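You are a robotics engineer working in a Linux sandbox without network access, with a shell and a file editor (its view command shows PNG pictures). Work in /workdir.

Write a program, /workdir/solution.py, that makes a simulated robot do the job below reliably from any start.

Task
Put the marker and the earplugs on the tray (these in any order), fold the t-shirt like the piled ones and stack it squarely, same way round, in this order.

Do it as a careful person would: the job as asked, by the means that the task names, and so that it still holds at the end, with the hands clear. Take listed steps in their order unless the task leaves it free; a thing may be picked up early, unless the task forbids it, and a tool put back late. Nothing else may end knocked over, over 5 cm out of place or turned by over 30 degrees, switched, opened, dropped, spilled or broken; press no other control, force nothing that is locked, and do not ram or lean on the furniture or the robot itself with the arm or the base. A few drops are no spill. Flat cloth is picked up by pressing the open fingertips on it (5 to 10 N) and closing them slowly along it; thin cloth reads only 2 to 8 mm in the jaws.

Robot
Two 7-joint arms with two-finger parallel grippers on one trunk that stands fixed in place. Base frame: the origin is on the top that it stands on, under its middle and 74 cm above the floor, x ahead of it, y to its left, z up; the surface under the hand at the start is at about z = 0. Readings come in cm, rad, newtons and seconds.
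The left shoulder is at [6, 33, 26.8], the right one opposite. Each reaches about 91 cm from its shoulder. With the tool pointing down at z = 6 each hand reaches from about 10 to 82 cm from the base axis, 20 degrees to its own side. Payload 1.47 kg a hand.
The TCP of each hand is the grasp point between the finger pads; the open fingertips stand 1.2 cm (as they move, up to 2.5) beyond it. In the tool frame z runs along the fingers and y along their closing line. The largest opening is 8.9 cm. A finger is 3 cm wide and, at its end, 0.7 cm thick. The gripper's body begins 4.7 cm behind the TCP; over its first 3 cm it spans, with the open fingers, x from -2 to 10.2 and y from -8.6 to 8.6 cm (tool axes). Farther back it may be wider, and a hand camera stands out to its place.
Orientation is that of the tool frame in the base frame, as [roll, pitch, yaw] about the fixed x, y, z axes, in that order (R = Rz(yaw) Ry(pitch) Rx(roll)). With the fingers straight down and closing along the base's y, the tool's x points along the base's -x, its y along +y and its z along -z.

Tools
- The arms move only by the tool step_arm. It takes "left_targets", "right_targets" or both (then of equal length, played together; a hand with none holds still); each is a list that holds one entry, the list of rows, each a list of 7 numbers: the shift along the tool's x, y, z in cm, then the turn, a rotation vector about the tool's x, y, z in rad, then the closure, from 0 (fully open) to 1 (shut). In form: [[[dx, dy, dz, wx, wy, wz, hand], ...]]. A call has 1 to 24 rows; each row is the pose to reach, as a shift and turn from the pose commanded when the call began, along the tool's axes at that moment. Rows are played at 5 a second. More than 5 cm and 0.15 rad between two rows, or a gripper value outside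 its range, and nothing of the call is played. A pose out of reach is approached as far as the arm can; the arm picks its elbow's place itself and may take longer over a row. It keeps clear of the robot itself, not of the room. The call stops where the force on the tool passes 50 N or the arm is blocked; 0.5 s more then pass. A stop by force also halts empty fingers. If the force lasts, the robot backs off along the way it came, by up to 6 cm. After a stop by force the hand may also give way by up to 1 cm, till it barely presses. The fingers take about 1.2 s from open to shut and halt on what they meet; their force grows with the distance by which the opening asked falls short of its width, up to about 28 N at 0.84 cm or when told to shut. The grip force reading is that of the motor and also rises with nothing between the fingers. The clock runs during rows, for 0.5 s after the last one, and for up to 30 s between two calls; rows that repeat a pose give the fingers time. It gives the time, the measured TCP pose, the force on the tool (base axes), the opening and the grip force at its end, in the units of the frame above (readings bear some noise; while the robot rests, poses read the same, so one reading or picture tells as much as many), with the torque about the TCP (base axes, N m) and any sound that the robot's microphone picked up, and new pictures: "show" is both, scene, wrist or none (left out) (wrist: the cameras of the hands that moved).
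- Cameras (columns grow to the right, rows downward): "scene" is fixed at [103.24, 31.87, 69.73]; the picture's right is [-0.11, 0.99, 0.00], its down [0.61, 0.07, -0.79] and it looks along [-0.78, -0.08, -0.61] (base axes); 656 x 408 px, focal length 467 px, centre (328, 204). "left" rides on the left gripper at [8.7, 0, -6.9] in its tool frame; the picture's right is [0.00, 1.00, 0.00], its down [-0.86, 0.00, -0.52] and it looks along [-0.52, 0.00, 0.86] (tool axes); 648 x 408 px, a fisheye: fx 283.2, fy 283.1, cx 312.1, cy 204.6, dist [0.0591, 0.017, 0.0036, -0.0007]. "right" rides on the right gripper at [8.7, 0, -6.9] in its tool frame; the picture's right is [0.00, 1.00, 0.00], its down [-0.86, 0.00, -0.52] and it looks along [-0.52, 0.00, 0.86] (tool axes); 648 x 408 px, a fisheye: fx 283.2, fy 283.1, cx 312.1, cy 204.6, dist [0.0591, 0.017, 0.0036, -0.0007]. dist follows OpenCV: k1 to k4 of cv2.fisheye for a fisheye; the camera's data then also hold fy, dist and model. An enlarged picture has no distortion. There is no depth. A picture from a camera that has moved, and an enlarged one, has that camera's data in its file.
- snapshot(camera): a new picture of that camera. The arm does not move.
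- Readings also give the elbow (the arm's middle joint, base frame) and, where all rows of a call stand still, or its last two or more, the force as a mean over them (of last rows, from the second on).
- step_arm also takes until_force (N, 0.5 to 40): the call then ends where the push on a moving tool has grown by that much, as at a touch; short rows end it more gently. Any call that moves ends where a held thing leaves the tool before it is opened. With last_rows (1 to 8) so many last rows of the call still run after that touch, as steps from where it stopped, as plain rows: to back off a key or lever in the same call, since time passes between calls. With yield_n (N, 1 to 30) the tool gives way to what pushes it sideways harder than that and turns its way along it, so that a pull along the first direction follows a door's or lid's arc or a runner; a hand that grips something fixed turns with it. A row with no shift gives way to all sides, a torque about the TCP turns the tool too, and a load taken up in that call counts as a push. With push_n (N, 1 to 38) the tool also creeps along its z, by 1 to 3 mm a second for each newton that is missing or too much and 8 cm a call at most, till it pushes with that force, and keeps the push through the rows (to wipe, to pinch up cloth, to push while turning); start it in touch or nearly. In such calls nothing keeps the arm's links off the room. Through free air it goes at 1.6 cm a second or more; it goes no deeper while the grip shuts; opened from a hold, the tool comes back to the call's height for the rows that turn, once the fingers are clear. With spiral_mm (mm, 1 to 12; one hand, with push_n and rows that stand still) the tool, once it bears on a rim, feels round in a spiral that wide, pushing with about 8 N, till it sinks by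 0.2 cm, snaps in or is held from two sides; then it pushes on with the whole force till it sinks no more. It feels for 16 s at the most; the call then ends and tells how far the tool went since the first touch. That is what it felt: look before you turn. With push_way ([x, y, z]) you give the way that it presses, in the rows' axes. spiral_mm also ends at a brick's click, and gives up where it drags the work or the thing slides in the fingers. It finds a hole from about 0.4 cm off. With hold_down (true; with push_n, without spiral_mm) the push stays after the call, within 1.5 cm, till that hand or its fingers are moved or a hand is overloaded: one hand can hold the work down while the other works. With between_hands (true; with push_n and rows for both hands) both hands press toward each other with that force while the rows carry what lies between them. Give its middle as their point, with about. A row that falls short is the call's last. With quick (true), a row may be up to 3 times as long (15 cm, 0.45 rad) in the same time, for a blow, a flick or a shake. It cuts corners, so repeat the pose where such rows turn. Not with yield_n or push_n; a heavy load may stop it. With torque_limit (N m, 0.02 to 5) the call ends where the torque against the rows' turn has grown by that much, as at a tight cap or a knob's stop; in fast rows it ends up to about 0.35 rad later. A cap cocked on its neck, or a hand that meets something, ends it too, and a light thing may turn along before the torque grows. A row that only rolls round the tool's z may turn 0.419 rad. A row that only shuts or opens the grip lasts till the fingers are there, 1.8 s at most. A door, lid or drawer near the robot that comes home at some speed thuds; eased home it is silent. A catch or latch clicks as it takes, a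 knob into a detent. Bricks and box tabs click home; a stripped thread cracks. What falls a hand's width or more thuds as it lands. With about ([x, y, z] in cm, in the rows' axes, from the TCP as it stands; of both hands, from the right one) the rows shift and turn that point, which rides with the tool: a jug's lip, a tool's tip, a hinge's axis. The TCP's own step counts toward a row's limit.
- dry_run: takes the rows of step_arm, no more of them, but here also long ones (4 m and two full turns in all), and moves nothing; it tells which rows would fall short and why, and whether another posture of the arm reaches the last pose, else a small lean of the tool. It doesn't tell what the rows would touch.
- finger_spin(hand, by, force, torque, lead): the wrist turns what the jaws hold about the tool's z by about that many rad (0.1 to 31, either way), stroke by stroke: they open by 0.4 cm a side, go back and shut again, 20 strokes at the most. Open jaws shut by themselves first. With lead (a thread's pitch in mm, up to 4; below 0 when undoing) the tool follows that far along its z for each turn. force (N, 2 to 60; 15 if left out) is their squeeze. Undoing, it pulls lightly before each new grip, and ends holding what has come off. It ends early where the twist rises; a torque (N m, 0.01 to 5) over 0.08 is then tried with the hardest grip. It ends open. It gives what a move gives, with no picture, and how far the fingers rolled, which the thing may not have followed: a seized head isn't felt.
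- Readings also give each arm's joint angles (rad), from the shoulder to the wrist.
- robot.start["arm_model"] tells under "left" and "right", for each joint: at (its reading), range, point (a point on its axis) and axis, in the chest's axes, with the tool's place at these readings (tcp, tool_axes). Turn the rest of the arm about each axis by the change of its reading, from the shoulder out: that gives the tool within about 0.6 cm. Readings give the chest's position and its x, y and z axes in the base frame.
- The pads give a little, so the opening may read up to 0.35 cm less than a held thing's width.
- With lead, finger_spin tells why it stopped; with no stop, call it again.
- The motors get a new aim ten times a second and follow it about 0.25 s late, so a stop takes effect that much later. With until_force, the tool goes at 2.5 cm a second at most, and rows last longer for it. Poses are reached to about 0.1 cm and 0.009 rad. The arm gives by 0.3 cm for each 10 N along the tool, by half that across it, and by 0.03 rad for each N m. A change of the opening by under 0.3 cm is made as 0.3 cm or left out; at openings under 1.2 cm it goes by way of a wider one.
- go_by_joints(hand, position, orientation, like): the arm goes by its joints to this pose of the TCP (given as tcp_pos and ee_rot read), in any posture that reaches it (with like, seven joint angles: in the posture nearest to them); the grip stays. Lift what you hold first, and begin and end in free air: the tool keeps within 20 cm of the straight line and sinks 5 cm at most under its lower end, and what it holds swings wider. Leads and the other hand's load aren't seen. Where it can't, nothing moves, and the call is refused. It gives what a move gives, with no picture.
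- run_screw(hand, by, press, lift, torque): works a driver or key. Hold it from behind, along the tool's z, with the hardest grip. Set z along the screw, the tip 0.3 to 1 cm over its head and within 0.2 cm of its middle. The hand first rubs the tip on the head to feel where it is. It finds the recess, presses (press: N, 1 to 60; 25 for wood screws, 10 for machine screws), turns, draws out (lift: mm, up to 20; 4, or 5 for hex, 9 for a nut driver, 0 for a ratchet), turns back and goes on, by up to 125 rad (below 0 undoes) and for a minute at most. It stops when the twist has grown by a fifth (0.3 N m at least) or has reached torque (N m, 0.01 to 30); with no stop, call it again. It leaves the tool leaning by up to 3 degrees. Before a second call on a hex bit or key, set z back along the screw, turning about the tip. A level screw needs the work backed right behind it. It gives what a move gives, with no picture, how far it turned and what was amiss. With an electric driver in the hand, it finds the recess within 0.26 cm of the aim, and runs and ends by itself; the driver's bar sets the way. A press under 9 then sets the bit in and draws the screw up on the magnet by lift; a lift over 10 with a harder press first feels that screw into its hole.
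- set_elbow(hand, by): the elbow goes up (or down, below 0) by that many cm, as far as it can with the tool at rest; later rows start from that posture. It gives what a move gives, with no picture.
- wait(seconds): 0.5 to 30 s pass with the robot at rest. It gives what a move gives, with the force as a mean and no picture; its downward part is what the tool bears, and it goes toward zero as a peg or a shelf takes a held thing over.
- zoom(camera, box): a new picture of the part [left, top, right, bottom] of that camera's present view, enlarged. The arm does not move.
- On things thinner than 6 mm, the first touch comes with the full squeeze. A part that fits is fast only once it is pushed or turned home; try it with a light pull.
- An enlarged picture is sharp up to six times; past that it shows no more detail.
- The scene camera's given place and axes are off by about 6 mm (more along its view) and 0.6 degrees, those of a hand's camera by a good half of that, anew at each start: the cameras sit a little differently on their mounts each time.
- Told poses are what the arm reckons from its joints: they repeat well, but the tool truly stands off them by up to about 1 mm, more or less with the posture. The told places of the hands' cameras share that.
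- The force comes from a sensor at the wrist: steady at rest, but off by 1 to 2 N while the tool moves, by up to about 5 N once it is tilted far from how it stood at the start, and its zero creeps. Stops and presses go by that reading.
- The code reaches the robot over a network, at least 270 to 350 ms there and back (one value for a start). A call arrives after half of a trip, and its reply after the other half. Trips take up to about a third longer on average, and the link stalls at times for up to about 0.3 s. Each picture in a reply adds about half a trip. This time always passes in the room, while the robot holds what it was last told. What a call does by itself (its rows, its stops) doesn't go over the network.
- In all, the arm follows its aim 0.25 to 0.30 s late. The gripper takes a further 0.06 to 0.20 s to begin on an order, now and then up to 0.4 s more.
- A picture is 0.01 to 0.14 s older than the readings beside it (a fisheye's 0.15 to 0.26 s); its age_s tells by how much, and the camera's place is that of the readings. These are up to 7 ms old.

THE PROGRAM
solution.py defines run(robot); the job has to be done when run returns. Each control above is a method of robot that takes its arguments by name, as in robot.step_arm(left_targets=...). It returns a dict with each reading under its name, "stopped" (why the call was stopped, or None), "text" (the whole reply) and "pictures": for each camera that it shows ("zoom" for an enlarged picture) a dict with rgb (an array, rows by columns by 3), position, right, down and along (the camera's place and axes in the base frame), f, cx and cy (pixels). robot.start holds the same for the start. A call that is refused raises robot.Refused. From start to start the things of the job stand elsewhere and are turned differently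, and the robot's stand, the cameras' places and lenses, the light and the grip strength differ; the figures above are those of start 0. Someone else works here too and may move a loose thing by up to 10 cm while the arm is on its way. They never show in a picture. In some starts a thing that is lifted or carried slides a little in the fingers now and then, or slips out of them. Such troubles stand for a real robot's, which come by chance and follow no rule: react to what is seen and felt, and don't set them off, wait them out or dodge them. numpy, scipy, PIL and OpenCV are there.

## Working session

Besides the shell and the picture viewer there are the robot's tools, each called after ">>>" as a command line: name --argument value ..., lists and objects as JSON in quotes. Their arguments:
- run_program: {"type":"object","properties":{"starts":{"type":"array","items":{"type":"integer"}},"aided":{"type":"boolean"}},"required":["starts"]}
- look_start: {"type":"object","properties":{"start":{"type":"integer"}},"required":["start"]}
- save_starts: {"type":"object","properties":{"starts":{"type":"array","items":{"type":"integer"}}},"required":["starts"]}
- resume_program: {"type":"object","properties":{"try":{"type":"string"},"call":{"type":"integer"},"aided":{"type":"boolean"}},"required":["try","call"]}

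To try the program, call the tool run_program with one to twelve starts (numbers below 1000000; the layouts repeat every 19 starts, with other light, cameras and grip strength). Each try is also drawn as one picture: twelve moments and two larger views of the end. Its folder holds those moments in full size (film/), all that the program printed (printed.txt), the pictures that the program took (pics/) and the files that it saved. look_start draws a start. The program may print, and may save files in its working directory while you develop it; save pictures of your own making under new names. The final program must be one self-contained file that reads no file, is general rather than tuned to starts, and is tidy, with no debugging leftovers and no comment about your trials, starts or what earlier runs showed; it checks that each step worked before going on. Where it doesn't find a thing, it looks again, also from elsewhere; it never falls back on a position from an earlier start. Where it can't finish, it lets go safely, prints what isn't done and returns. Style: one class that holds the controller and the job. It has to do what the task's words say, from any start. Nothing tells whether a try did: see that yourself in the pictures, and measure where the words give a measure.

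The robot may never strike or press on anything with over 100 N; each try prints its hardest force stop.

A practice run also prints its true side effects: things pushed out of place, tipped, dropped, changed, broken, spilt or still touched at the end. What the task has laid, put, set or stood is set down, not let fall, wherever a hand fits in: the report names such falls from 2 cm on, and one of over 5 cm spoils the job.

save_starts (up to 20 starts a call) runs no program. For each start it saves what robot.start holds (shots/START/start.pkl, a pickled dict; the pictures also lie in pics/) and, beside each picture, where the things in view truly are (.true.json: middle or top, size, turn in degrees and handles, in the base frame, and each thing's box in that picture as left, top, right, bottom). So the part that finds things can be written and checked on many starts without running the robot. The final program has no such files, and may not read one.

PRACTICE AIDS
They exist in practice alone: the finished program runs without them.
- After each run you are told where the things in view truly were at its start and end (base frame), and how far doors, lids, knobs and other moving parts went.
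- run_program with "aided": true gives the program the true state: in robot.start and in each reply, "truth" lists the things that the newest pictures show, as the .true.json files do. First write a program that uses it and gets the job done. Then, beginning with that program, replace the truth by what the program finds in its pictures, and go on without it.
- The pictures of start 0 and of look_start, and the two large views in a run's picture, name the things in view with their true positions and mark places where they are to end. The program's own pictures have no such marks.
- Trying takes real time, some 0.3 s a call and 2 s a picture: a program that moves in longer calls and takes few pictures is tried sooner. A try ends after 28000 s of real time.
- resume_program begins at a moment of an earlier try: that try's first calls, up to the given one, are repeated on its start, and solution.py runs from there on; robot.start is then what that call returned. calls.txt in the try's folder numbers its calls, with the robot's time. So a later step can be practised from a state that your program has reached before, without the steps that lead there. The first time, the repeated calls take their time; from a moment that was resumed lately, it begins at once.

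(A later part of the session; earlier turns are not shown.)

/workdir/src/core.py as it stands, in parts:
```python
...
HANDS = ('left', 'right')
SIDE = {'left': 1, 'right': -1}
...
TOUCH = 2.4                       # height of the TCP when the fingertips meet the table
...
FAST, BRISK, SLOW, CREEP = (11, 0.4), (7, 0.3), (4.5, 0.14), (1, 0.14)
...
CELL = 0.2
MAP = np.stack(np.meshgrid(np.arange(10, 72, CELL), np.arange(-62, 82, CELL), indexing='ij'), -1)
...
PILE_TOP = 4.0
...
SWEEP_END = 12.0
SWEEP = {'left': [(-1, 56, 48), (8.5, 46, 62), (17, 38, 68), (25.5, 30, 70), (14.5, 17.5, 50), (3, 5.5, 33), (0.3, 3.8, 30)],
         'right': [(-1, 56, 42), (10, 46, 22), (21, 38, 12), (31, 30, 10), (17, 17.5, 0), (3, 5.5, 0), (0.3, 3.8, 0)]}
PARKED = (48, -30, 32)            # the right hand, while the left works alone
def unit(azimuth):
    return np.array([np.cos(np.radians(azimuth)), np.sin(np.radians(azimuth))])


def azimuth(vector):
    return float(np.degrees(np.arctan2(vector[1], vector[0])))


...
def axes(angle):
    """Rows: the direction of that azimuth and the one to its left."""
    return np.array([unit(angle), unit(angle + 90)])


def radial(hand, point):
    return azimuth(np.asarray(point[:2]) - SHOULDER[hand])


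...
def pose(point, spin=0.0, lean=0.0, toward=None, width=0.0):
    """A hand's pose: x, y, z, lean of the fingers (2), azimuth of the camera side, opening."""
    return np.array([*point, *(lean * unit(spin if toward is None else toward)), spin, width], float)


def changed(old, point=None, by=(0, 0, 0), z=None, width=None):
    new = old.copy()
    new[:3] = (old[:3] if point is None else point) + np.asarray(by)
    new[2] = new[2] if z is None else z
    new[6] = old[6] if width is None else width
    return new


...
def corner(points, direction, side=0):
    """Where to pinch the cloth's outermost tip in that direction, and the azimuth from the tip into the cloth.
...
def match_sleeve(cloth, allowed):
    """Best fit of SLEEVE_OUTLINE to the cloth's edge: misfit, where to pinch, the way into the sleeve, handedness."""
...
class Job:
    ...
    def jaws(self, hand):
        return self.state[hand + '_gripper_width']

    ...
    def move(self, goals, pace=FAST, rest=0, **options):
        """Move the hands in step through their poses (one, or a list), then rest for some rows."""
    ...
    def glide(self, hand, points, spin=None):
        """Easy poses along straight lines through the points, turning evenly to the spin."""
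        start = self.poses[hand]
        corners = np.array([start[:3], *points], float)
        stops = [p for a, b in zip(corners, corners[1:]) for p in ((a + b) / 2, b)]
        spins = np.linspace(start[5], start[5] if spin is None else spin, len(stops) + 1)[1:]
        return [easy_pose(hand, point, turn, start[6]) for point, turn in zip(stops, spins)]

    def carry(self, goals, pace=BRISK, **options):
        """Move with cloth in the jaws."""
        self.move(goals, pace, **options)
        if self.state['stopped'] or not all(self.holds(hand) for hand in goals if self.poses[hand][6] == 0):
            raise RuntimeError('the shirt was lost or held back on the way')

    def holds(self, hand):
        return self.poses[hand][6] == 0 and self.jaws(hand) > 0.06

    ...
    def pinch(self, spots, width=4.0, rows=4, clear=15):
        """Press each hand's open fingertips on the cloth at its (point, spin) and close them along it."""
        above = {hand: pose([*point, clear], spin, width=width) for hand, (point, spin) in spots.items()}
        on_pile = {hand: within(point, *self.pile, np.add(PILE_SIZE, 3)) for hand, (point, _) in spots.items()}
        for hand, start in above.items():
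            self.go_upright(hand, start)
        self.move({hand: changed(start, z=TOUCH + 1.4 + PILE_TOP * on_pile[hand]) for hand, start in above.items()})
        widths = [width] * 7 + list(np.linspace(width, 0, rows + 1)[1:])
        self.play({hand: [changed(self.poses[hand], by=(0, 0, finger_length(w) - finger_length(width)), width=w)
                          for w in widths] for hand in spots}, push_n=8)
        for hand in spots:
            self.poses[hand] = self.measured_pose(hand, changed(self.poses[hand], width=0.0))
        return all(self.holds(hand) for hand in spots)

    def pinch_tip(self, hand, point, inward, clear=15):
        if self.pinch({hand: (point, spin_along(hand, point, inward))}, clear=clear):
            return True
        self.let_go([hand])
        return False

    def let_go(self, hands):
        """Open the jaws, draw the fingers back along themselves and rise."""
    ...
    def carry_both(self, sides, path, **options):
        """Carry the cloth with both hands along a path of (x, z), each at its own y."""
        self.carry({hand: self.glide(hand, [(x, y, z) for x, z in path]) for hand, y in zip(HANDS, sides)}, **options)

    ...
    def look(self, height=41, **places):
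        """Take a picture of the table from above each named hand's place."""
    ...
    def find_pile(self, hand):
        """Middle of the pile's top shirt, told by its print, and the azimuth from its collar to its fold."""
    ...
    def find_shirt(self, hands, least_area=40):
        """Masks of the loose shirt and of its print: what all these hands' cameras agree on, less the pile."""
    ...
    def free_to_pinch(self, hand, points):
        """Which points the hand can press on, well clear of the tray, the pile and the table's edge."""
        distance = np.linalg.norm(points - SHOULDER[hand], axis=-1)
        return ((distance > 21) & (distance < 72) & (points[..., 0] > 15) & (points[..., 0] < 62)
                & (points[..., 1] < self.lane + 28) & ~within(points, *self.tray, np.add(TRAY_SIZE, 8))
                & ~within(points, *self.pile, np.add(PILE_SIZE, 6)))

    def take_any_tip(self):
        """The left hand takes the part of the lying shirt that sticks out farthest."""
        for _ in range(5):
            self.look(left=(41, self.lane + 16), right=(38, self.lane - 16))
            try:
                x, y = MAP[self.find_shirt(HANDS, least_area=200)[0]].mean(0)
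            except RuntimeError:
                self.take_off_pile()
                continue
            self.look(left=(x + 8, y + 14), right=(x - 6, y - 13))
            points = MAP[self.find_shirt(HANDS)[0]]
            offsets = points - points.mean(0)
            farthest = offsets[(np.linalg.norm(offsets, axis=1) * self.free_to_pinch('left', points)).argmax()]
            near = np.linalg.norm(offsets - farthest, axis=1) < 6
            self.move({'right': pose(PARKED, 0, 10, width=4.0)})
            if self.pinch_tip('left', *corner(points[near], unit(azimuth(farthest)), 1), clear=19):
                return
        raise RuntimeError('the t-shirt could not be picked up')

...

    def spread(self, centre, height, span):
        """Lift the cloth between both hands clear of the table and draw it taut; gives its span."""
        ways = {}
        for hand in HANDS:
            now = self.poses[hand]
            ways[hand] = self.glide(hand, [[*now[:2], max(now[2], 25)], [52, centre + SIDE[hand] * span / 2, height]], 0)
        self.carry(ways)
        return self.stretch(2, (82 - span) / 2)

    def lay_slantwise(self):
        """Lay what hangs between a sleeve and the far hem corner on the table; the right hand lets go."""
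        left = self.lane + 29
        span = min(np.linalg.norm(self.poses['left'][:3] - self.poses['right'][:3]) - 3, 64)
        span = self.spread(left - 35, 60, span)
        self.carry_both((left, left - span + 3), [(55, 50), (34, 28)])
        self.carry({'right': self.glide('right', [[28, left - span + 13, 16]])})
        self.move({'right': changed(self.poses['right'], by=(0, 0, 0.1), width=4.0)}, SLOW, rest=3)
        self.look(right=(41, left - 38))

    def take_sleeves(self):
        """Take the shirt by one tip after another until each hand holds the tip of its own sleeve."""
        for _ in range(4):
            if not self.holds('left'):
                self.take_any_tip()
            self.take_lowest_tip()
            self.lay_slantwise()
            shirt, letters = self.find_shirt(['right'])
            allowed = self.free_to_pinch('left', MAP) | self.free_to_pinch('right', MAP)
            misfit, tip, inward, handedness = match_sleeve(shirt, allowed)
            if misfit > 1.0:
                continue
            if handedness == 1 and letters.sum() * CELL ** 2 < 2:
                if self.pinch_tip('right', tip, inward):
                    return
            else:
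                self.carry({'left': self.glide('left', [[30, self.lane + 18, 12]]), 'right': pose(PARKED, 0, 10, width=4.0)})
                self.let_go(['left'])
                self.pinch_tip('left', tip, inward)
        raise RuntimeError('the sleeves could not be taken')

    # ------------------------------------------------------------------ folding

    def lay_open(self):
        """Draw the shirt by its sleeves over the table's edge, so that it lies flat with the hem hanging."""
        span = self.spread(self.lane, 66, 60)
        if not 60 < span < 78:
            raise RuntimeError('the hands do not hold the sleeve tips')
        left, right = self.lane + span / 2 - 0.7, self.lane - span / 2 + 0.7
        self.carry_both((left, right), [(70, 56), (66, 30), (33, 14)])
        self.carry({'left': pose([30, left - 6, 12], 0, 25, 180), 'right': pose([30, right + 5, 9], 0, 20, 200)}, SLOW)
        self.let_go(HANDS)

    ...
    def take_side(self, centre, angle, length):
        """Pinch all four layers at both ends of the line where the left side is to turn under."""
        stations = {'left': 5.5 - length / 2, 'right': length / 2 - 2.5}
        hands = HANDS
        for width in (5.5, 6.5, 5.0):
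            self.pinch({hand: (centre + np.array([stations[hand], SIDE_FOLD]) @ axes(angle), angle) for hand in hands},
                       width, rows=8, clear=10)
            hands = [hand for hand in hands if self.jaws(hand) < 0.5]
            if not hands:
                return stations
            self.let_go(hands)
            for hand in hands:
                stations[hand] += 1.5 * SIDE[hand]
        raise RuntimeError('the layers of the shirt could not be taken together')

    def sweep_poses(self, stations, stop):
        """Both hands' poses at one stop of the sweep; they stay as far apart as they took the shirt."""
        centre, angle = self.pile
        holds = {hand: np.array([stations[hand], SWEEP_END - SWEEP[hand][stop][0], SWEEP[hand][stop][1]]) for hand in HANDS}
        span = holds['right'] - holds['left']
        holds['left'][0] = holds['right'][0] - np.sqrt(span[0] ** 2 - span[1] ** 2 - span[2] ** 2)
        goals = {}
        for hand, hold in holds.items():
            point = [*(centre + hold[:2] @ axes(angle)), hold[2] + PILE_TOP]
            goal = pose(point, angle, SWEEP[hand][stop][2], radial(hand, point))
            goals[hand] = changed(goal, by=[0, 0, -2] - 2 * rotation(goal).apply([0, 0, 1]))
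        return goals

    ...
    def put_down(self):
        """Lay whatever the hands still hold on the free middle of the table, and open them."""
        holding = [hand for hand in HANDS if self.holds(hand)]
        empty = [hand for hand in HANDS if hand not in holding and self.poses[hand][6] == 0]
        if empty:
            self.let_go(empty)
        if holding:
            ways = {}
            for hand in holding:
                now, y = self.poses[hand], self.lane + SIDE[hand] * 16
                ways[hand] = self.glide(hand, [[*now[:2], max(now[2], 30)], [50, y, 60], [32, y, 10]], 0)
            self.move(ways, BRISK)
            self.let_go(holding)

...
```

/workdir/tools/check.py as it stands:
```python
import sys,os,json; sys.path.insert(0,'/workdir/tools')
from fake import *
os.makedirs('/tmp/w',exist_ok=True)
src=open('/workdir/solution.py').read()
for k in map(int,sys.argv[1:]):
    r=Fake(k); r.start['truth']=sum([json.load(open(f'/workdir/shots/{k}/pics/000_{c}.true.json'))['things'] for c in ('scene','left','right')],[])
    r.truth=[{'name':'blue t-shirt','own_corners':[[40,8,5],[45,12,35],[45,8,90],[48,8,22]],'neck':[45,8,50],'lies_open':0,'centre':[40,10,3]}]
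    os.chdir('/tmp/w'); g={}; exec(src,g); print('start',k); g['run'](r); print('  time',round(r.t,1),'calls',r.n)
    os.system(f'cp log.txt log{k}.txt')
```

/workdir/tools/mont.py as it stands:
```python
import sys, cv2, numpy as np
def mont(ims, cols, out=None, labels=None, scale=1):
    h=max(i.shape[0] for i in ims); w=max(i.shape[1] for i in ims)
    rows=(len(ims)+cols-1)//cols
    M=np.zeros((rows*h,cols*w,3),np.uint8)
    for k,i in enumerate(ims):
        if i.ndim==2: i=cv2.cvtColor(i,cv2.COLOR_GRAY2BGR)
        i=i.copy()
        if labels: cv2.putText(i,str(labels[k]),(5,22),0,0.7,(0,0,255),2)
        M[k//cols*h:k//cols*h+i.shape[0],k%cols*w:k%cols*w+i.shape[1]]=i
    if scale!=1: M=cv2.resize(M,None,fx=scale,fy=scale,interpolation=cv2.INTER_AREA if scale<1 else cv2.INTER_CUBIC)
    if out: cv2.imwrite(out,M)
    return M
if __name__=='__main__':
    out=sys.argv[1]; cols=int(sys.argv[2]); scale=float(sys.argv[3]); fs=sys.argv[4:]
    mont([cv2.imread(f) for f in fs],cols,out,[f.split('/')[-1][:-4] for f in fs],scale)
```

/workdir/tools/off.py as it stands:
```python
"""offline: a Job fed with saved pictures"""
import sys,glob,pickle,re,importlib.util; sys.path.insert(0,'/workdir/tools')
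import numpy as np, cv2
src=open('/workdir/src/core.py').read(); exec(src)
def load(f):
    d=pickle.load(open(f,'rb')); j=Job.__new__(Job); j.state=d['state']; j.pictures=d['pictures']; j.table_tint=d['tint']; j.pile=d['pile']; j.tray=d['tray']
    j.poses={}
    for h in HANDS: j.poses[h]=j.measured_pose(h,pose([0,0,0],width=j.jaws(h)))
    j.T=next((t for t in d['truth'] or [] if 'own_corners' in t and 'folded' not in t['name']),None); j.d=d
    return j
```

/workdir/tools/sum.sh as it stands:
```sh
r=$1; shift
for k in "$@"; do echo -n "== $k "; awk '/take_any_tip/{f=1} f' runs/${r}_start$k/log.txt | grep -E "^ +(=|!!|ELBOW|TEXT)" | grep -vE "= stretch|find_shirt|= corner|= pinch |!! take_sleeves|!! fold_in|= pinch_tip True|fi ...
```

```bash
cd /workdir && python3 - <<'EOF'
s=open('src/core.py').read()
def rep(a,b):
    global s
    assert s.count(a)==1,(s.count(a),a)
    s=s.replace(a,b)
rep("""SWEEP = {'left': [(-1, 56, 48), (8.5, 46, 62), (17, 38, 68), (25.5, 30, 70), (14.5, 17.5, 50), (3, 5.5, 33), (0.3, 3.8, 30)],
         'right': [(-1, 56, 42), (10, 46, 22), (21, 38, 12), (31, 30, 10), (17, 17.5, 0), (3, 5.5, 0), (0.3, 3.8, 0)]}""",
"""SWEEP_CREEP = 0.4                 # how far the cloth creeps toward its fold on the way
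SWEEP = {'left': [(-1, 56, 48), (9.5, 46, 62), (18, 38, 68), (26.5, 30, 70), (15, 17.5, 50), (3, 5.5, 33), (0.3, 3.8, 30)],
         'right': [(-1, 56, 42), (11, 46, 22), (22, 38, 12), (32, 30, 10), (17.5, 17.5, 0), (3, 5.5, 0), (0.3, 3.8, 0)]}""")
rep("""        holds['left'][0] = holds['right'][0] - np.sqrt(span[0] ** 2 - span[1] ** 2 - span[2] ** 2)
        goals = {}
        for hand, hold in holds.items():
""","""        excess = span[0] - np.sqrt(span[0] ** 2 - span[1] ** 2 - span[2] ** 2)
        goals = {}
        for hand, hold in holds.items():
            hold[0] += SIDE[hand] * excess / 2 - SWEEP_CREEP
""")
# pinch: no pressing after a blocked approach
rep("""        self.move({hand: changed(start, z=TOUCH + 1.4 + PILE_TOP * on_pile[hand]) for hand, start in above.items()})
""","""        if not self.move({hand: changed(start, z=TOUCH + 1.4 + PILE_TOP * on_pile[hand]) for hand, start in above.items()}):
            return False
""")
rep("""            hands = [hand for hand in hands if self.jaws(hand) < 0.5]
""","""            hands = [hand for hand in hands if not (self.holds(hand) and self.jaws(hand) > 0.5)]
""")
a=s.index("    def take_any_tip(self"); b=s.index("    def spread(self")
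s=s[:a]+'''    def take_any_tip(self, way=None):
        """The left hand takes the part of the lying shirt that sticks out farthest, or farthest that way."""
        tried = []
        for _ in range(5):
            self.look(left=(41, self.lane + 16), right=(38, self.lane - 16))
            try:
                x, y = MAP[self.find_shirt(HANDS, least_area=200)[0]].mean(0)
            except RuntimeError:
                self.take_off_pile()
                continue
            self.look(left=(x + 8, y + 14), right=(x - 6, y - 13))
            points = MAP[self.find_shirt(HANDS)[0]]
            offsets = points - points.mean(0)
            free = self.free_to_pinch('left', points)
            for offset in tried:
                free &= np.linalg.norm(offsets - offset, axis=1) > 8
            if not free.any():
                break
            extent = np.linalg.norm(offsets, axis=1) if way is None else offsets @ way
            tried.append(offsets[free][extent[free].argmax()])
            near = free & (np.linalg.norm(offsets - tried[-1], axis=1) < 6)
            self.move({'right': pose(PARKED, 0, 10, width=4.0)})
            if self.pinch_tip('left', *corner(points[near], unit(azimuth(tried[-1])), 1), clear=19):
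                return
        raise RuntimeError('the t-shirt could not be picked up')

    def take_off_pile(self):
        """Bring a shirt that lies on the pile back to the free middle of the table, by its near shoulder."""
        centre, angle = self.pile
        self.move({'right': pose(np.add(PARKED, (0, -18, 0)), 0, 10, width=4.0)})
        if self.pinch_tip('left', centre + np.array([-11.5, 9]) @ axes(angle), angle, clear=19):
            self.put_down()

    def take_lowest_tip(self):
        """Hang the shirt from the left hand, trail its end over the table, and take that with the right."""
        top, end = np.array([43.0, -5, 88]), np.array([33.0, min(self.lane + 30, 42)])
        for height, least_trail in ((62, 19), (60, 19), (48, 16)):
            now = self.poses['left'][:3]
            rise = [*(0.4 * now[:2] + 0.6 * top[:2]), max(now[2], 35)]
            self.carry({'left': self.glide('left', [rise, top], radial('left', top)),
                        'right': pose(PARKED, 0, 10, width=4.0)}, rest=12)
            self.carry({'left': self.glide('left', [[*end, height]], 0)}, SLOW)
            self.look(48, right=self.pile[0])
            self.pile = self.find_pile('right') or self.pile
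            self.look(36, right=(39, end[1] - 34))
            try:
                tip, inward = corner(MAP[self.find_shirt(['right'])[0]], unit(azimuth(top[:2] - end)))
            except RuntimeError:
                continue
            if end[1] - tip[1] > least_trail and self.free_to_pinch('right', tip) and self.pinch_tip('right', tip, inward):
                return True
        return False

'''+s[b:]
a=s.index("    def lay_slantwise(self"); b=s.index("    # ------------------------------------------------------------------ folding")
s=s[:a]+'''    def lay_slantwise(self):
        """Lay what hangs between a sleeve and the far hem corner on the table; the right hand lets go. Gives the span."""
        left = self.lane + 29
        span = min(np.linalg.norm(self.poses['left'][:3] - self.poses['right'][:3]) - 3, 64)
        span = self.spread(left - 35, 60, span)
        self.carry_both((left, left - span + 3), [(55, 50), (34, 28)])
        self.carry({'right': self.glide('right', [[28, left - span + 13, 16]])})
        self.move({'right': changed(self.poses['right'], by=(0, 0, 0.1), width=4.0)}, SLOW, rest=3)
        self.look(right=(41, left - 38))
        return span

    def change_hold(self, tip, inward):
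        """The left hand lays down what it holds and takes that tip."""
        self.carry({'left': self.glide('left', [[32, self.lane + 18, 12]]), 'right': pose(PARKED, 0, 10, width=4.0)})
        self.let_go(['left'])
        self.pinch_tip('left', tip, inward)

    def take_sleeves(self):
        """Take the shirt by one tip after another until each hand holds the tip of its own sleeve."""
        misses = 0
        for _ in range(7):
            if not self.holds('left'):
                self.take_any_tip()
            if not self.take_lowest_tip():
                self.put_down()
                self.take_any_tip(unit(0))
                continue
            span = self.lay_slantwise()
            shirt, letters = self.find_shirt(['right'])
            allowed = self.free_to_pinch('left', MAP) | self.free_to_pinch('right', MAP)
            misfit, tip, inward, handedness = match_sleeve(shirt, ndimage.binary_dilation(allowed, iterations=7))
            misses = misses + 1 if misfit > 1.0 else 0
            if misses == 2:
                misses = 0
                self.change_hold(*corner(MAP[shirt & self.free_to_pinch('left', MAP)], unit(0), 1))
            elif misses == 0:
                if handedness == -1 or span < 66 or letters.sum() * CELL ** 2 > 2:
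                    self.change_hold(tip, inward)
                elif self.pinch_tip('right', tip, inward):
                    return
        raise RuntimeError('the sleeves could not be taken')

'''+s[b:]
rep("if not 60 < span < 78:","if not 63 < span < 76:")
rep("""                now, y = self.poses[hand], self.lane + SIDE[hand] * 16
                ways[hand] = self.glide(hand, [[*now[:2], max(now[2], 30)], [50, y, 60], [32, y, 10]], 0)""",
"""                now, y = self.poses[hand], self.lane + SIDE[hand] * (16 if len(holding) == 2 else 0)
                ways[hand] = self.glide(hand, [[*now[:2], max(now[2], 30)], [50, y, 66], [32, y, 10]], 0)""")
rep("(distance > 21)","(distance > 26)")
open('src/core.py','w').write(s)
EOF
grep -h "take_any_tip.look" -A8 runs/014_start*/log.txt runs/016_start*/log.txt | grep "= corner" | head -50; grep -h "= spread" runs/014_start*/log.txt runs/016_start*/log.txt | awk '{printf "%s ",$3}'
```

```text
    = corner ([21.11, 10.17], 50.52)
    = corner ([38.12, 25.29], -120.22)
    = corner ([20.82, 9.02], 62.61)
    = corner ([38.64, 24.67], -122.63)
    = corner ([38.3, 19.94], -124.12)
    = corner ([21.17, 8.33], 60.95)
    = corner ([38.16, 20.15], -121.88)
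    = corner ([21.24, 9.39], 54.51)
    = corner ([37.71, 25.11], -119.93)
    = corner ([37.83, 30.47], -120.13)
    = corner ([37.93, 25.17], -119.61)
    = corner ([21.54, 8.79], 59.82)
    = corner ([21.41, 9.23], 61.52)
    = corner ([34.67, 42.21], -22.31)
    = corner ([29.02, -1.19], 68.28)
    = corner ([37.92, 20.49], -120.85)
    = corner ([60.77, 31.4], -160.02)
    = corner ([35.25, 2.19], 86.99)
    = corner ([37.73, 29.69], -119.02)
    = corner ([39.93, 44.22], -91.99)
    = corner ([50.88, -0.86], 135.54)
    = corner ([38.01, 24.66], -124.23)
    = corner ([21.13, 9.03], 61.79)
    = corner ([38.53, 25.17], -119.58)
    = corner ([21.25, 8.95], 61.19)
    = corner ([37.52, 24.9], -118.82)
    = corner ([21.22, 8.82], 60.80)
    = corner ([38.22, 25.26], -118.82)
    = corner ([27.55, 2.81], 73.63)
    = corner ([28.12, 4.43], 34.49)
    = corner ([21.21, 9.03], 61.03)
    = corner ([37.78, 20.13], -120.80)
    = corner ([27.93, 27.33], 2.63)
    = corner ([27.84, 27.6], 3.25)
    = corner ([27.84, 27.6], 3.03)
    = corner ([29.03, 28.48], -22.04)
    = corner ([28.12, 3.96], 47.79)
71.64 70.50 75.72 66.36 73.88 67.77 73.04 69.20 74.36 67.96 73.77 69.83 73.52 67.50 72.95 67.40 69.06 76.41 69.87 72.84 66.74 70.88 67.36 76.56 68.85 65.63 74.66 70.54 63.98 57.31 61.06 63.20 62.92 66.39 77.09 70.58 69.63 66.82 65.89 65.27 67.28 68.20 68.21 70.90 72.36 67.98 71.95 67.30 74.49 68.75 71.94 69.55 73.82 68.10 73.09 67.94 72.54 69.69 74.36 75.45 74.67 73.38 77.34 77.16 77.06 76.52 60.49 69.92 60.12 73.10 67.72 71.88 68.68 66.81 67.54 67.67 66.72 64.77 65.40 65.33 64.19 
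```

```bash
cd /workdir && python3 - <<'EOF'
s=open('src/core.py').read()
def rep(a,b):
    global s
    assert s.count(a)==1,(s.count(a),a)
    s=s.replace(a,b)
a=s.index("            offsets = points - points.mean(0)\n"); b=s.index("        raise RuntimeError('the t-shirt could not be picked up')")
s=s[:a]+'''            free = points[self.free_to_pinch('left', points)]
            for tip in tried:
                free = free[np.linalg.norm(free - tip, axis=1) > 8]
            if not len(free):
                break
            outward = unit(azimuth(max(free - points.mean(0), key=np.linalg.norm))) if way is None else way
            tip = free[(free @ outward).argmax()]
            tried.append(tip)
            near = (np.linalg.norm(points - tip, axis=1) < 6) & ((points - tip) @ outward < CELL)
            self.move({'right': pose(PARKED, 0, 10, width=4.0)})
            if self.pinch_tip('left', *corner(points[near], outward, 1), clear=19):
                return
'''+s[b:]
rep("self.take_any_tip(unit(0))","self.take_any_tip(unit(-55))")
rep("""                now, y = self.poses[hand], self.lane + SIDE[hand] * (16 if len(holding) == 2 else 0)
                ways[hand] = self.glide(hand, [[*now[:2], max(now[2], 30)], [50, y, 66], [32, y, 10]], 0)""",
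"""                now, side = self.poses[hand], SIDE[hand] * 16
                high = [52, self.lane + (side if len(holding) == 2 else -0.7 * side), 66]
                ways[hand] = self.glide(hand, [[*now[:2], max(now[2], 30)], high, [35, self.lane + side, 10]], 0)""")
open('src/core.py','w').write(s)
EOF
cat src/core.py src/dev.py src/kin_test.py > solution.py && python3 tools/check.py 0 3 6 7 2>&1 | tail -70
```

```text
start 0
lane 16.300000000000708
 -- any 1
 -- low 10
 -- slant 19
 -- open 29
 -- half 35
 -- side 52
 -- pile 58
  !! call 64 {'arms': (0.51, 3)}
 -- off 65
  time 175.0 calls 81
start 3
lane 8.900000000000603
 -- any 1
 -- low 10
  !! call 14 {'shelf': (-44.3, 4)}
 -- slant 19
 -- open 29
 -- half 35
 -- side 52
 -- pile 58
  !! call 61 {'arms': (2.44, 10)}
  !! call 62 {'arms': (2.96, 1)}
 -- off 65
  time 175.0 calls 81
start 6
lane 21.30000000000078
 -- any 1
 -- low 10
 -- slant 19
 -- open 29
 -- half 35
 -- side 52
 -- pile 58
  !! call 64 {'arms': (0.62, 3)}
 -- off 65
  time 174.9 calls 81
start 7
lane 14.700000000000685
 -- any 1
 -- low 10
 -- slant 19
 -- open 29
 -- half 35
 -- side 52
 -- pile 58
  !! call 64 {'arms': (0.61, 3)}
 -- off 65
  time 175.0 calls 81
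```

```bash
cd /workdir && cat src/core.py src/dev.py > solution.py && cp src/core.py src/core_017.py
```

```text
(no output)
```

>>> run_program --starts '[40,41,42,43,46,47,48,51,52,53,54,55]'

```text
start 40: the program ran to its end; ended at 255 s after 97 calls; force stops 0; side effects: none; picture: runs/017_start40/film.png
truly, at the start (base frame, cm): marker middle [48.6, 2.9, 0.8], turned -93.0 degrees; tray middle [47.8, 55.6, 1.4], turned 130.0 degrees; earplugs middle [53.2, 25.8, 1.0], turned -56.0 degrees; blue t-shirt middle [28.9, 18.5, 4.1], its own corners (two of the hem, then the upper outer ends) [[19.4, 17.2, 0.9], [29.7, 20.7, 0.1], [20.3, 7.8, 0.8], [21.3, 24.9, 0.1]], the middle of its top edge [39.5, 15.0, 0.4], 12% lying open; folded work shirt middle [39.4, -31.5, 2.9], turned 81.0 degrees; washing basket middle [15.2, 56.9, 4.5], turned 163.0 degrees
truly, at the end (base frame, cm): marker middle [49.8, 56.8, 1.2], turned -51.0 degrees; tray middle [47.5, 55.4, 1.4], turned 130.0 degrees; earplugs middle [45.9, 53.9, 1.4], turned -51.0 degrees; blue t-shirt middle [41.6, -31.7, 5.1], its own corners (two of the hem, then the upper outer ends) [[28.0, -31.1, 4.1], [29.2, -23.6, 4.8], [34.8, -34.9, 4.9], [38.0, -25.4, 4.0]], the middle of its top edge [23.8, -29.0, 4.1], 28% lying open

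start 41: the program ran to its end; ended at 271 s after 100 calls; force stops 0; side effects: none; picture: runs/017_start41/film.png
truly, at the start (base frame, cm): marker middle [48.2, -4.8, 0.8], turned -2.0 degrees; tray middle [51.0, 50.3, 1.4], turned -126.0 degrees; earplugs middle [48.7, 25.5, 1.0], turned -4.0 degrees; blue t-shirt middle [30.1, 10.5, 4.1], its own corners (two of the hem, then the upper outer ends) [[39.6, 11.8, 0.9], [29.3, 8.3, 0.1], [38.7, 21.2, 0.8], [37.7, 4.1, 0.1]], the middle of its top edge [19.5, 14.0, 0.4], 12% lying open; washing basket middle [20.1, 57.1, 4.5], turned -174.0 degrees
truly, at the end (base frame, cm): marker middle [48.6, 52.0, 1.2], turned 54.0 degrees; tray middle [50.8, 50.4, 1.4], turned -126.0 degrees; earplugs middle [52.6, 49.2, 1.4], turned 54.0 degrees; blue t-shirt middle [38.0, -33.7, 5.2], its own corners (two of the hem, then the upper outer ends) [[23.7, -32.3, 4.5], [25.7, -25.6, 4.6], [32.3, -33.8, 5.2], [35.2, -26.4, 4.0]], the middle of its top edge [21.1, -30.0, 4.1], 27% lying open

start 42: the program ran to its end; ended at 249 s after 101 calls; force stops 0; side effects: none; picture: runs/017_start42/film.png
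truly, at the start (base frame, cm): marker middle [52.1, -8.9, 0.8], turned 145.0 degrees; tray middle [49.1, 47.2, 1.4], turned -38.0 degrees; earplugs middle [52.3, 28.0, 1.0], turned 173.0 degrees; blue t-shirt middle [28.9, 18.5, 4.1], its own corners (two of the hem, then the upper outer ends) [[19.4, 17.2, 0.9], [29.7, 20.7, 0.1], [20.3, 7.8, 0.8], [21.3, 24.9, 0.1]], the middle of its top edge [39.5, 15.0, 0.4], 12% lying open; washing basket middle [16.3, 56.8, 4.5], turned -179.0 degrees
truly, at the end (base frame, cm): marker middle [51.2, 49.3, 1.2], turned 142.0 degrees; tray middle [49.6, 47.8, 1.4], turned -38.0 degrees; earplugs middle [48.2, 46.1, 1.4], turned 142.0 degrees; blue t-shirt middle [38.9, -34.0, 5.1], its own corners (two of the hem, then the upper outer ends) [[24.5, -34.8, 4.1], [26.7, -28.1, 4.4], [32.5, -37.5, 4.8], [33.8, -28.6, 4.0]], the middle of its top edge [21.3, -31.3, 4.1], 29% lying open

start 43: the program ran to its end; ended at 220 s after 90 calls; force stops 0; side effects: none; picture: runs/017_start43/film.png
truly, at the start (base frame, cm): marker middle [47.2, -1.8, 0.8], turned 177.0 degrees; tray middle [45.5, 64.7, 1.4], turned 68.0 degrees; earplugs middle [48.5, 29.2, 1.0], turned -18.0 degrees; blue t-shirt middle [30.1, 15.5, 4.1], its own corners (two of the hem, then the upper outer ends) [[39.6, 16.8, 0.9], [29.3, 13.3, 0.1], [38.7, 26.2, 0.8], [37.7, 9.0, 0.1]], the middle of its top edge [19.5, 19.0, 0.4], 12% lying open
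truly, at the end (base frame, cm): marker middle [44.0, 65.3, 1.2], turned -112.0 degrees; tray middle [45.9, 64.5, 1.4], turned 68.0 degrees; earplugs middle [48.1, 63.8, 1.4], turned 67.0 degrees; blue t-shirt middle [41.8, -27.9, 5.2], its own corners (two of the hem, then the upper outer ends) [[28.3, -32.6, 4.3], [27.8, -25.6, 5.0], [35.0, -32.4, 5.6], [39.5, -23.9, 4.0]], the middle of its top edge [24.4, -31.7, 4.1], 28% lying open; folded work shirt middle [39.6, -28.2, 2.9], turned 99.0 degrees

start 46: the program ran to its end; ended at 302 s after 110 calls; force stops 0; side effects: none; picture: runs/017_start46/film.png
truly, at the start (base frame, cm): marker middle [46.9, 2.0, 0.8], turned 143.0 degrees; tray middle [42.6, 56.2, 1.4], turned -2.0 degrees; earplugs middle [52.9, 24.1, 1.0], turned 34.0 degrees; blue t-shirt middle [28.9, 18.5, 4.1], its own corners (two of the hem, then the upper outer ends) [[19.4, 17.2, 0.9], [29.7, 20.7, 0.1], [20.3, 7.8, 0.8], [21.3, 24.9, 0.1]], the middle of its top edge [39.5, 15.0, 0.4], 12% lying open; washing basket middle [13.6, 58.7, 4.5], turned 167.0 degrees
truly, at the end (base frame, cm): marker middle [43.1, 57.5, 1.2], turned 178.0 degrees; tray middle [42.6, 55.7, 1.4], turned -2.0 degrees; earplugs middle [42.8, 53.1, 1.4], turned -2.0 degrees; blue t-shirt middle [40.6, -29.8, 5.2], its own corners (two of the hem, then the upper outer ends) [[32.8, -29.4, 4.9], [26.8, -28.6, 4.3], [33.6, -36.1, 5.8], [37.6, -24.0, 4.0]], the middle of its top edge [21.6, -33.3, 4.1], 29% lying open; folded work shirt middle [36.9, -29.5, 2.9], turned 99.0 degrees

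start 47: the program ran to its end; ended at 243 s after 92 calls; force stops 0; side effects: none; picture: runs/017_start47/film.png
truly, at the start (base frame, cm): marker middle [47.9, 1.6, 0.8], turned 47.0 degrees; tray middle [45.1, 62.5, 1.4], turned 179.0 degrees; earplugs middle [57.1, 29.7, 1.0], turned 163.0 degrees; blue t-shirt middle [28.9, 18.5, 4.1], its own corners (two of the hem, then the upper outer ends) [[19.4, 17.2, 0.9], [29.7, 20.7, 0.1], [20.3, 7.8, 0.8], [21.3, 24.9, 0.1]], the middle of its top edge [39.5, 15.0, 0.4], 12% lying open; washing basket middle [15.8, 57.2, 4.5], turned -176.0 degrees
truly, at the end (base frame, cm): marker middle [45.3, 64.3, 1.2], turned -1.0 degrees; tray middle [45.1, 61.9, 1.4], turned 178.0 degrees; earplugs middle [44.8, 59.6, 1.4], turned 179.0 degrees; blue t-shirt middle [42.4, -33.5, 5.2], its own corners (two of the hem, then the upper outer ends) [[29.7, -36.8, 4.1], [29.7, -30.7, 5.4], [33.6, -39.7, 4.9], [40.6, -28.2, 4.0]], the middle of its top edge [23.7, -34.9, 4.1], 28% lying open

start 48: the program ran to its end; ended at 246 s after 92 calls; force stops 0; side effects: none; picture: runs/017_start48/film.png
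truly, at the start (base frame, cm): marker middle [49.5, 2.2, 0.8], turned -140.0 degrees; tray middle [48.0, 51.0, 1.4], turned -55.0 degrees; earplugs middle [48.8, 31.3, 1.0], turned 72.0 degrees; blue t-shirt middle [30.1, 15.5, 4.1], its own corners (two of the hem, then the upper outer ends) [[39.6, 16.8, 0.9], [29.3, 13.3, 0.1], [38.7, 26.2, 0.8], [37.7, 9.0, 0.1]], the middle of its top edge [19.5, 19.0, 0.4], 12% lying open; washing basket middle [18.0, 59.8, 4.5], turned -178.0 degrees; folded work shirt middle [41.5, -28.8, 2.9], turned 90.0 degrees; folded work shirt middle [39.8, -29.1, 0.9], turned 87.0 degrees
truly, at the end (base frame, cm): marker middle [49.1, 51.3, 1.2], turned 125.0 degrees; tray middle [47.4, 50.5, 1.4], turned -55.0 degrees; earplugs middle [45.3, 48.7, 1.4], turned -55.0 degrees; blue t-shirt middle [43.2, -29.7, 5.1], its own corners (two of the hem, then the upper outer ends) [[27.7, -30.8, 4.1], [28.8, -25.1, 5.1], [38.5, -36.0, 5.7], [41.3, -25.2, 4.0]], the middle of its top edge [25.6, -29.0, 4.4], 27% lying open; folded work shirt middle [41.5, -28.8, 2.9], turned 90.0 degrees

start 51: the program ran to its end; ended at 957 s after 327 calls; force stops 0; side effects: none; picture: runs/017_start51/film.png
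truly, at the start (base frame, cm): marker middle [48.2, -3.1, 0.8], turned -31.0 degrees; tray middle [48.7, 59.2, 1.4], turned -38.0 degrees; earplugs middle [58.5, 24.6, 1.0], turned -44.0 degrees; blue t-shirt middle [30.1, 15.5, 4.1], its own corners (two of the hem, then the upper outer ends) [[39.6, 16.8, 0.9], [29.3, 13.3, 0.1], [38.7, 26.2, 0.8], [37.7, 9.0, 0.1]], the middle of its top edge [19.5, 19.0, 0.4], 12% lying open; washing basket middle [19.1, 56.3, 4.5], turned -174.0 degrees
truly, at the end (base frame, cm): marker middle [50.8, 60.9, 1.2], turned -39.0 degrees; tray middle [48.7, 59.3, 1.4], turned -38.0 degrees; earplugs middle [47.6, 57.3, 1.4], turned -38.0 degrees; blue t-shirt middle [39.0, -31.6, 5.1], its own corners (two of the hem, then the upper outer ends) [[23.6, -38.5, 4.1], [23.4, -33.2, 4.1], [37.8, -37.5, 4.8], [33.1, -27.8, 4.0]], the middle of its top edge [22.5, -35.8, 4.5], 27% lying open; folded work shirt middle [37.4, -31.2, 2.9], turned 106.0 degrees
The attempt at the t-shirt ends, as the sleeves could not be taken.

start 52: the program ran to its end; ended at 243 s after 96 calls; force stops 0; side effects: none; picture: runs/017_start52/film.png
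truly, at the start (base frame, cm): marker middle [56.2, 3.0, 0.8], turned -147.0 degrees; tray middle [44.0, 58.0, 1.4], turned -139.0 degrees; earplugs middle [51.5, 30.7, 1.0], turned 81.0 degrees; blue t-shirt middle [28.9, 18.5, 4.1], its own corners (two of the hem, then the upper outer ends) [[19.4, 17.2, 0.9], [29.7, 20.7, 0.1], [20.3, 7.8, 0.8], [21.3, 24.9, 0.1]], the middle of its top edge [39.5, 15.0, 0.4], 12% lying open; washing basket middle [12.1, 60.3, 4.5], turned 175.0 degrees
truly, at the end (base frame, cm): marker middle [43.2, 59.7, 1.2], turned -139.0 degrees; tray middle [44.2, 57.7, 1.4], turned -139.0 degrees; earplugs middle [45.7, 56.1, 1.4], turned 40.0 degrees; blue t-shirt middle [38.7, -28.3, 5.1], its own corners (two of the hem, then the upper outer ends) [[22.8, -29.9, 4.1], [27.1, -20.6, 4.9], [32.6, -32.3, 4.8], [33.6, -22.8, 4.0]], the middle of its top edge [21.5, -23.3, 4.1], 29% lying open

start 53: the program ran to its end; ended at 224 s after 92 calls; force stops 0; side effects: none; picture: runs/017_start53/film.png
truly, at the start (base frame, cm): marker middle [55.3, -2.1, 0.8], turned 153.0 degrees; tray middle [45.8, 51.5, 1.4], turned -15.0 degrees; earplugs middle [52.4, 26.4, 1.0], turned 9.0 degrees; blue t-shirt middle [30.1, 15.5, 4.1], its own corners (two of the hem, then the upper outer ends) [[39.6, 16.8, 0.9], [29.3, 13.3, 0.1], [38.7, 26.2, 0.8], [37.7, 9.0, 0.1]], the middle of its top edge [19.5, 19.0, 0.4], 12% lying open; washing basket middle [16.1, 56.5, 4.5], turned -175.0 degrees; folded work shirt middle [40.4, -31.9, 2.9], turned 90.0 degrees
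truly, at the end (base frame, cm): marker middle [46.8, 54.4, 1.2], turned 164.0 degrees; tray middle [46.0, 52.0, 1.4], turned -15.0 degrees; earplugs middle [45.3, 49.8, 1.4], turned -14.0 degrees; blue t-shirt middle [42.8, -32.9, 5.1], its own corners (two of the hem, then the upper outer ends) [[28.6, -35.1, 4.1], [27.8, -29.5, 4.5], [38.4, -38.3, 5.6], [41.9, -30.5, 4.0]], the middle of its top edge [24.9, -32.1, 4.1], 28% lying open; folded work shirt middle [40.4, -31.9, 2.9], turned 90.0 degrees

start 54: the program ran to its end; ended at 245 s after 91 calls; force stops 0; side effects: none; picture: runs/017_start54/film.png
truly, at the start (base frame, cm): marker middle [52.7, 1.6, 0.8], turned 101.0 degrees; tray middle [44.2, 49.4, 1.4], turned -76.0 degrees; earplugs middle [55.4, 23.3, 1.0], turned 138.0 degrees; blue t-shirt middle [30.1, 15.5, 4.1], its own corners (two of the hem, then the upper outer ends) [[39.6, 16.8, 0.9], [29.3, 13.3, 0.1], [38.7, 26.2, 0.8], [37.7, 9.0, 0.1]], the middle of its top edge [19.5, 19.0, 0.4], 12% lying open; washing basket middle [14.3, 58.8, 4.5], turned -173.0 degrees; folded work shirt middle [36.1, -29.3, 2.9], turned 96.0 degrees
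truly, at the end (base frame, cm): marker middle [46.2, 50.4, 1.2], turned -76.0 degrees; tray middle [43.9, 49.3, 1.4], turned -76.0 degrees; earplugs middle [41.7, 49.0, 1.4], turned -76.0 degrees; blue t-shirt middle [37.6, -29.7, 5.1], its own corners (two of the hem, then the upper outer ends) [[23.7, -31.8, 4.4], [21.9, -24.3, 4.9], [32.8, -35.4, 5.0], [33.6, -25.0, 4.0]], the middle of its top edge [20.1, -30.4, 4.1], 28% lying open

start 55: the program ran to its end; ended at 229 s after 92 calls; force stops 0; side effects: none; picture: runs/017_start55/film.png
truly, at the start (base frame, cm): marker middle [52.8, 5.0, 0.8], turned 51.0 degrees; tray middle [43.7, 52.7, 1.4], turned -72.0 degrees; earplugs middle [56.8, 24.1, 1.0], turned 129.0 degrees; blue t-shirt middle [28.9, 18.5, 4.1], its own corners (two of the hem, then the upper outer ends) [[19.4, 17.2, 0.9], [29.7, 20.7, 0.1], [20.3, 7.8, 0.8], [21.3, 24.9, 0.1]], the middle of its top edge [39.5, 15.0, 0.4], 12% lying open; washing basket middle [14.2, 58.7, 4.5], turned 159.0 degrees
truly, at the end (base frame, cm): marker middle [45.5, 53.3, 1.2], turned 108.0 degrees; tray middle [43.1, 52.5, 1.4], turned -72.0 degrees; earplugs middle [40.8, 51.6, 1.4], turned -73.0 degrees; blue t-shirt middle [41.9, -28.4, 5.1], its own corners (two of the hem, then the upper outer ends) [[27.7, -34.4, 4.5], [28.0, -26.0, 5.1], [36.1, -34.2, 5.3], [39.7, -24.6, 4.0]], the middle of its top edge [24.8, -31.0, 4.1], 28% lying open; folded work shirt middle [39.5, -28.1, 2.9], turned 99.0 degrees
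```

```bash
cd /workdir && K=40,41,42,43,46,47,48,51,52,53,54,55; python3 tools/final.py 017 $K && python3 tools/edges.py 017 $K | cut -c1-330; bash tools/sum.sh 017 40 41 42 46 51 52
```

```text
40 far [-14.1, -14.2, -14.1, -13.6, -13.2, -13.5] near [14.3, 14.1, 14.3] fold [19.5, 19.1, 18.7] top [-13.6, -15.0, -14.8] print [1.7 0. ]  
41 far [-3.4, -13.3, -13.4, -13.4, -13.3, -13.5] near [14.6, 14.5, 14.5] fold [18.2, 18.0, 18.0] top [-9.7, -12.5, -15.5] print [1.6 0.5]  
42 far [-14.2, -14.6, -14.9, -15.0, -14.8, -14.5] near [13.6, 13.3, 13.2] fold [17.7, 18.0, 18.2] top [-13.0, -14.0, -15.4] print [ 0.5 -0.1]  
43 far [-13.4, -13.6, -13.9, -14.2, -14.0, -13.8] near [13.8, 13.8, 14.0] fold [19.2, 19.0, 18.8] top [-15.6, -14.9, -13.6] print [2.1 0.9]  
46 far [-13.6, -14.2, -14.5, -14.5, -14.3, -14.1] near [13.9, 13.9, 14.2] fold [20.6, 19.9, 19.6] top [-15.1, -13.5, -11.9] print [2.4 0.5]  
47 far [-14.0, -14.3, -14.7, -14.9, -14.8, -14.7] near [13.1, 13.1, 13.3] fold [20.7, 19.4, 19.1] top [-15.5, -15.2, -14.7] print [ 1.6 -0. ]  
48 far [-14.0, -14.3, -14.6, -14.6, -14.1, -13.6] near [13.4, 13.4, 13.2] fold [18.4, 18.2, 18.2] top [-15.2, -15.4, -14.8] print [ 2.2 -0. ]  
51 far [-14.8, -14.9, -14.8, -14.5, -13.9, -13.5] near [9.1, 13.2, 13.3] fold [17.8, 18.0, 17.6] top [-15.4, -13.9, -11.1] print [2.3 0. ]  
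52 far [-9.0, -14.6, -14.7, -14.6, -14.2, -13.7] near [14.5, 14.2, 13.8] fold [17.9, 18.1, 18.8] top [-11.2, -13.3, -15.4] print [1.2 0.5]  
53 far [-14.5, -14.8, -15.1, -15.0, -14.5, -13.9] near [13.1, 13.1, 13.1] fold [19.3, 18.7, 18.4] top [-14.5, -14.7, -14.5] print [2.8 0.5]  
54 far [-13.9, -14.3, -14.5, -14.4, -14.2, -13.8] near [2.7, 14.0, 13.5] fold [18.6, 18.2, 18.1] top [-12.6, -11.7, -10.9] print [2.  0.4]  
55 far [-13.8, -14.7, -14.7, -14.7, -15.1, -14.9] near [13.6, 13.2, 13.4] fold [18.7, 18.3, 18.4] top [-14.4, -14.5, -14.0] print [2.5 0.4]  
== 40  = find_pile ([39.46, -30.77], -9.62); find_pile ([39.48, -30.77], -9.69); take_lowest_tip True; spread 69.58; lay_slantwise 69.58; match_sleeve (0.52, [52.93, -8.07], 128.40, 1); spread 68.08; find_hem [0.03, 16.32]; find_fold_line {left:[46.31, 31.52], right:[44.87, -10.98]}; find_half_fold ([39.61, 1.9], 0.23, 35.96); find_earplugs ([46.14, 54.57], -51.34); find_tray ([47.8, 55.31], -50.71); put_on_tray -1; find_marker ([49.89, 57.37], -51.34); find_tray ([47.8, 55.32], -50.71); put_on_tray 1;
== 41  ELBOW right [-0.49, -44.5, 53.49]; find_pile ([36.83, -33.15], -14.27); find_pile ([36.83, -33.12], -14.16); find_pile ([36.87, -33.11], -14.27); take_lowest_tip True; spread 68.02; lay_slantwise 68.02; match_sleeve (0.67, [48.72, -10.9], 123.14, 1); spread 66.09; find_hem [-0.04, 17.36]; find_fold_line {left:[44.34, 30.59], right:[46.09, -11.4]}; find_half_fold ([39.94, 1.78], -0.17, 35.52); find_earplugs ([52.21, 49.64], 53.97); find_tray ([50.38, 50.32], 53.88); put_on_tray -1; find_marker ([48.62, 52.66], 53.97); find_tray ([50.36, 50.33], 53.97); put_on_tray 1;
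== 42  ELBOW right [-0.7, -44.01, 53.59]; find_pile ([38.36, -33.07], -6.39); take_lowest_tip True; spread 75.96; lay_slantwise 75.96; match_sleeve (0.49, [53.51, -10.9], 128.81, 1); spread 66.54; find_hem [0.12, 13.28]; find_fold_line {left:[45.71, 27.86], right:[40.64, -15.5]}; find_half_fold ([39.14, 1.41], -0.75, 35.65); find_earplugs ([48.67, 47.21], -38.66); find_tray ([49.98, 48.49], -37.69); put_on_tray -1; find_marker ([51.71, 50.61], -37.57); find_tray ([49.98, 48.48], -37.78); put_on_tray 1;
== 46  ELBOW left [-12.51, 31.5, 50.1]; ELBOW left [-12.41, 32.09, 50.2]; find_pile ([37.41, -29.14], 8.07); find_pile ([37.43, -29.2], 8.13); take_lowest_tip True; spread 72.44; lay_slantwise 72.44; match_sleeve (1.38, [40.26, -9.19], 139.65, 1); find_pile ([37.39, -29.21], 8.07); take_lowest_tip True; spread 72.85; lay_slantwise 72.85; match_sleeve (0.94, [45.81, -8.51], 132.96, 1); spread 69.23; find_hem [0.0, 15.03]; find_fold_line {left:[44.7, 33.59], right:[44.6, -8.65]}; find_half_fold ([39.52, 2.55], -1.74, 36.57); find_earplugs ([43.0, 53.8], 0.00); find_tray ([42.93, 55.56], -1.55); put_on_tray -1; find_marker ([43.3, 58.23], -2.29); find_tray ([42.88, 55.5], -1.85); put_on_tray 1;
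== 51  = find_pile ([37.51, -31.21], 15.26); find_pile ([37.5, -31.18], 15.29); take_lowest_tip True; spread 62.67; lay_slantwise 62.67; match_sleeve (1.72, [32.51, -10.78], 111.12, 1); find_pile ([37.5, -31.19], 15.38); take_lowest_tip True; spread 72.89; lay_slantwise 72.89; match_sleeve (1.53, [36.86, 28.3], -119.69, -1); find_pile ([37.52, -31.2], 15.41); find_pile ([37.53, -31.21], 15.22); find_pile ([37.48, -31.16], 15.33); take_lowest_tip True; spread 54.29; lay_slantwise 54.29; match_sleeve (1.34, [51.39, 0.23], 119.54, 1); find_pile ([37.47, -31.16], 15.38); find_pile ([37.49, -31.16], 15.33); find_pile ([37.51, -31.17], 15.26); take_lowest_tip True; spread 54.66; lay_slantwise 54.66; match_sleeve (1.29, [28.1, -0.95], 58.41, -1); find_pile ([37.56, -31.22], 15.38); find_pile ([37.54, -31.2], 15.38); find_pile ([37.49, -31.16], 15.33); take_lowest_tip False; find_pile ([37.55, -31.18], 15.41); find_pile ([37.52, -31.15], 15.38); find_pile ([37.52, -31.15], 15.29); take_lowest_tip True; spread 58.43; lay_slantwise 58.43; match_sleeve (1.42, [47.34, 25.65], 163.38, 1); find_pile ([37.52, -31.17], 15.29); find_pile ([37.53, -31.1], 15.41); find_pile ([37.55, -31.12], 15.33); take_lowest_tip True; spread 59.78; lay_slantwise 59.78; match_sleeve (1.14, [49.32, 24.7], 163.99, 1); find_pile ([37.52, -31.2], 15.33); take_lowest_tip True; spread 73.58; lay_slantwise 73.58; match_sleeve (0.72, [56.02, 12.91], -166.64, -1); find_pile ([37.57, -31.17], 15.33); take_lowest_tip True; spread 70.75; lay_slantwise 70.75; match_sleeve (0.62, [52.87, 1.92], 138.96, 1); find_pile ([37.54, -31.2], 15.05); take_lowest_tip True; spread 72.22; lay_slantwise 72.22; match_sleeve (0.63, [52.3, -0.54], 133.08, 1); spread 64.79; find_hem [0.02, 9.28]; find_fold_line {left:[39.42, 33.8], right:[38.43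, -9.27]}; find_half_fold ([40.07, 1.98], 0.51, 34.44); find_earplugs ([47.73, 58.79], -38.66); find_tray ([48.87, 59.98], -38.85); put_on_tray -1; find_marker ([50.93, 62.39], -38.66); find_tray ([48.85, 59.94], -38.48); put_on_tray 1;
== 52  = find_pile ([37.41, -27.7], -11.84); take_lowest_tip True; spread 72.47; lay_slantwise 72.47; match_sleeve (0.35, [54.01, -2.9], 130.64, 1); spread 67.26; find_hem [0.04, 12.38]; find_fold_line {left:[43.32, 33.61], right:[41.51, -9.07]}; find_half_fold ([39.56, 2.79], 0.28, 35.86); find_earplugs ([46.33, 56.58], 39.81); find_tray ([45.05, 57.45], 41.08); put_on_tray -1; find_marker ([43.83, 60.23], 41.63); find_tray ([45.09, 57.43], 41.01); put_on_tray 1;
```

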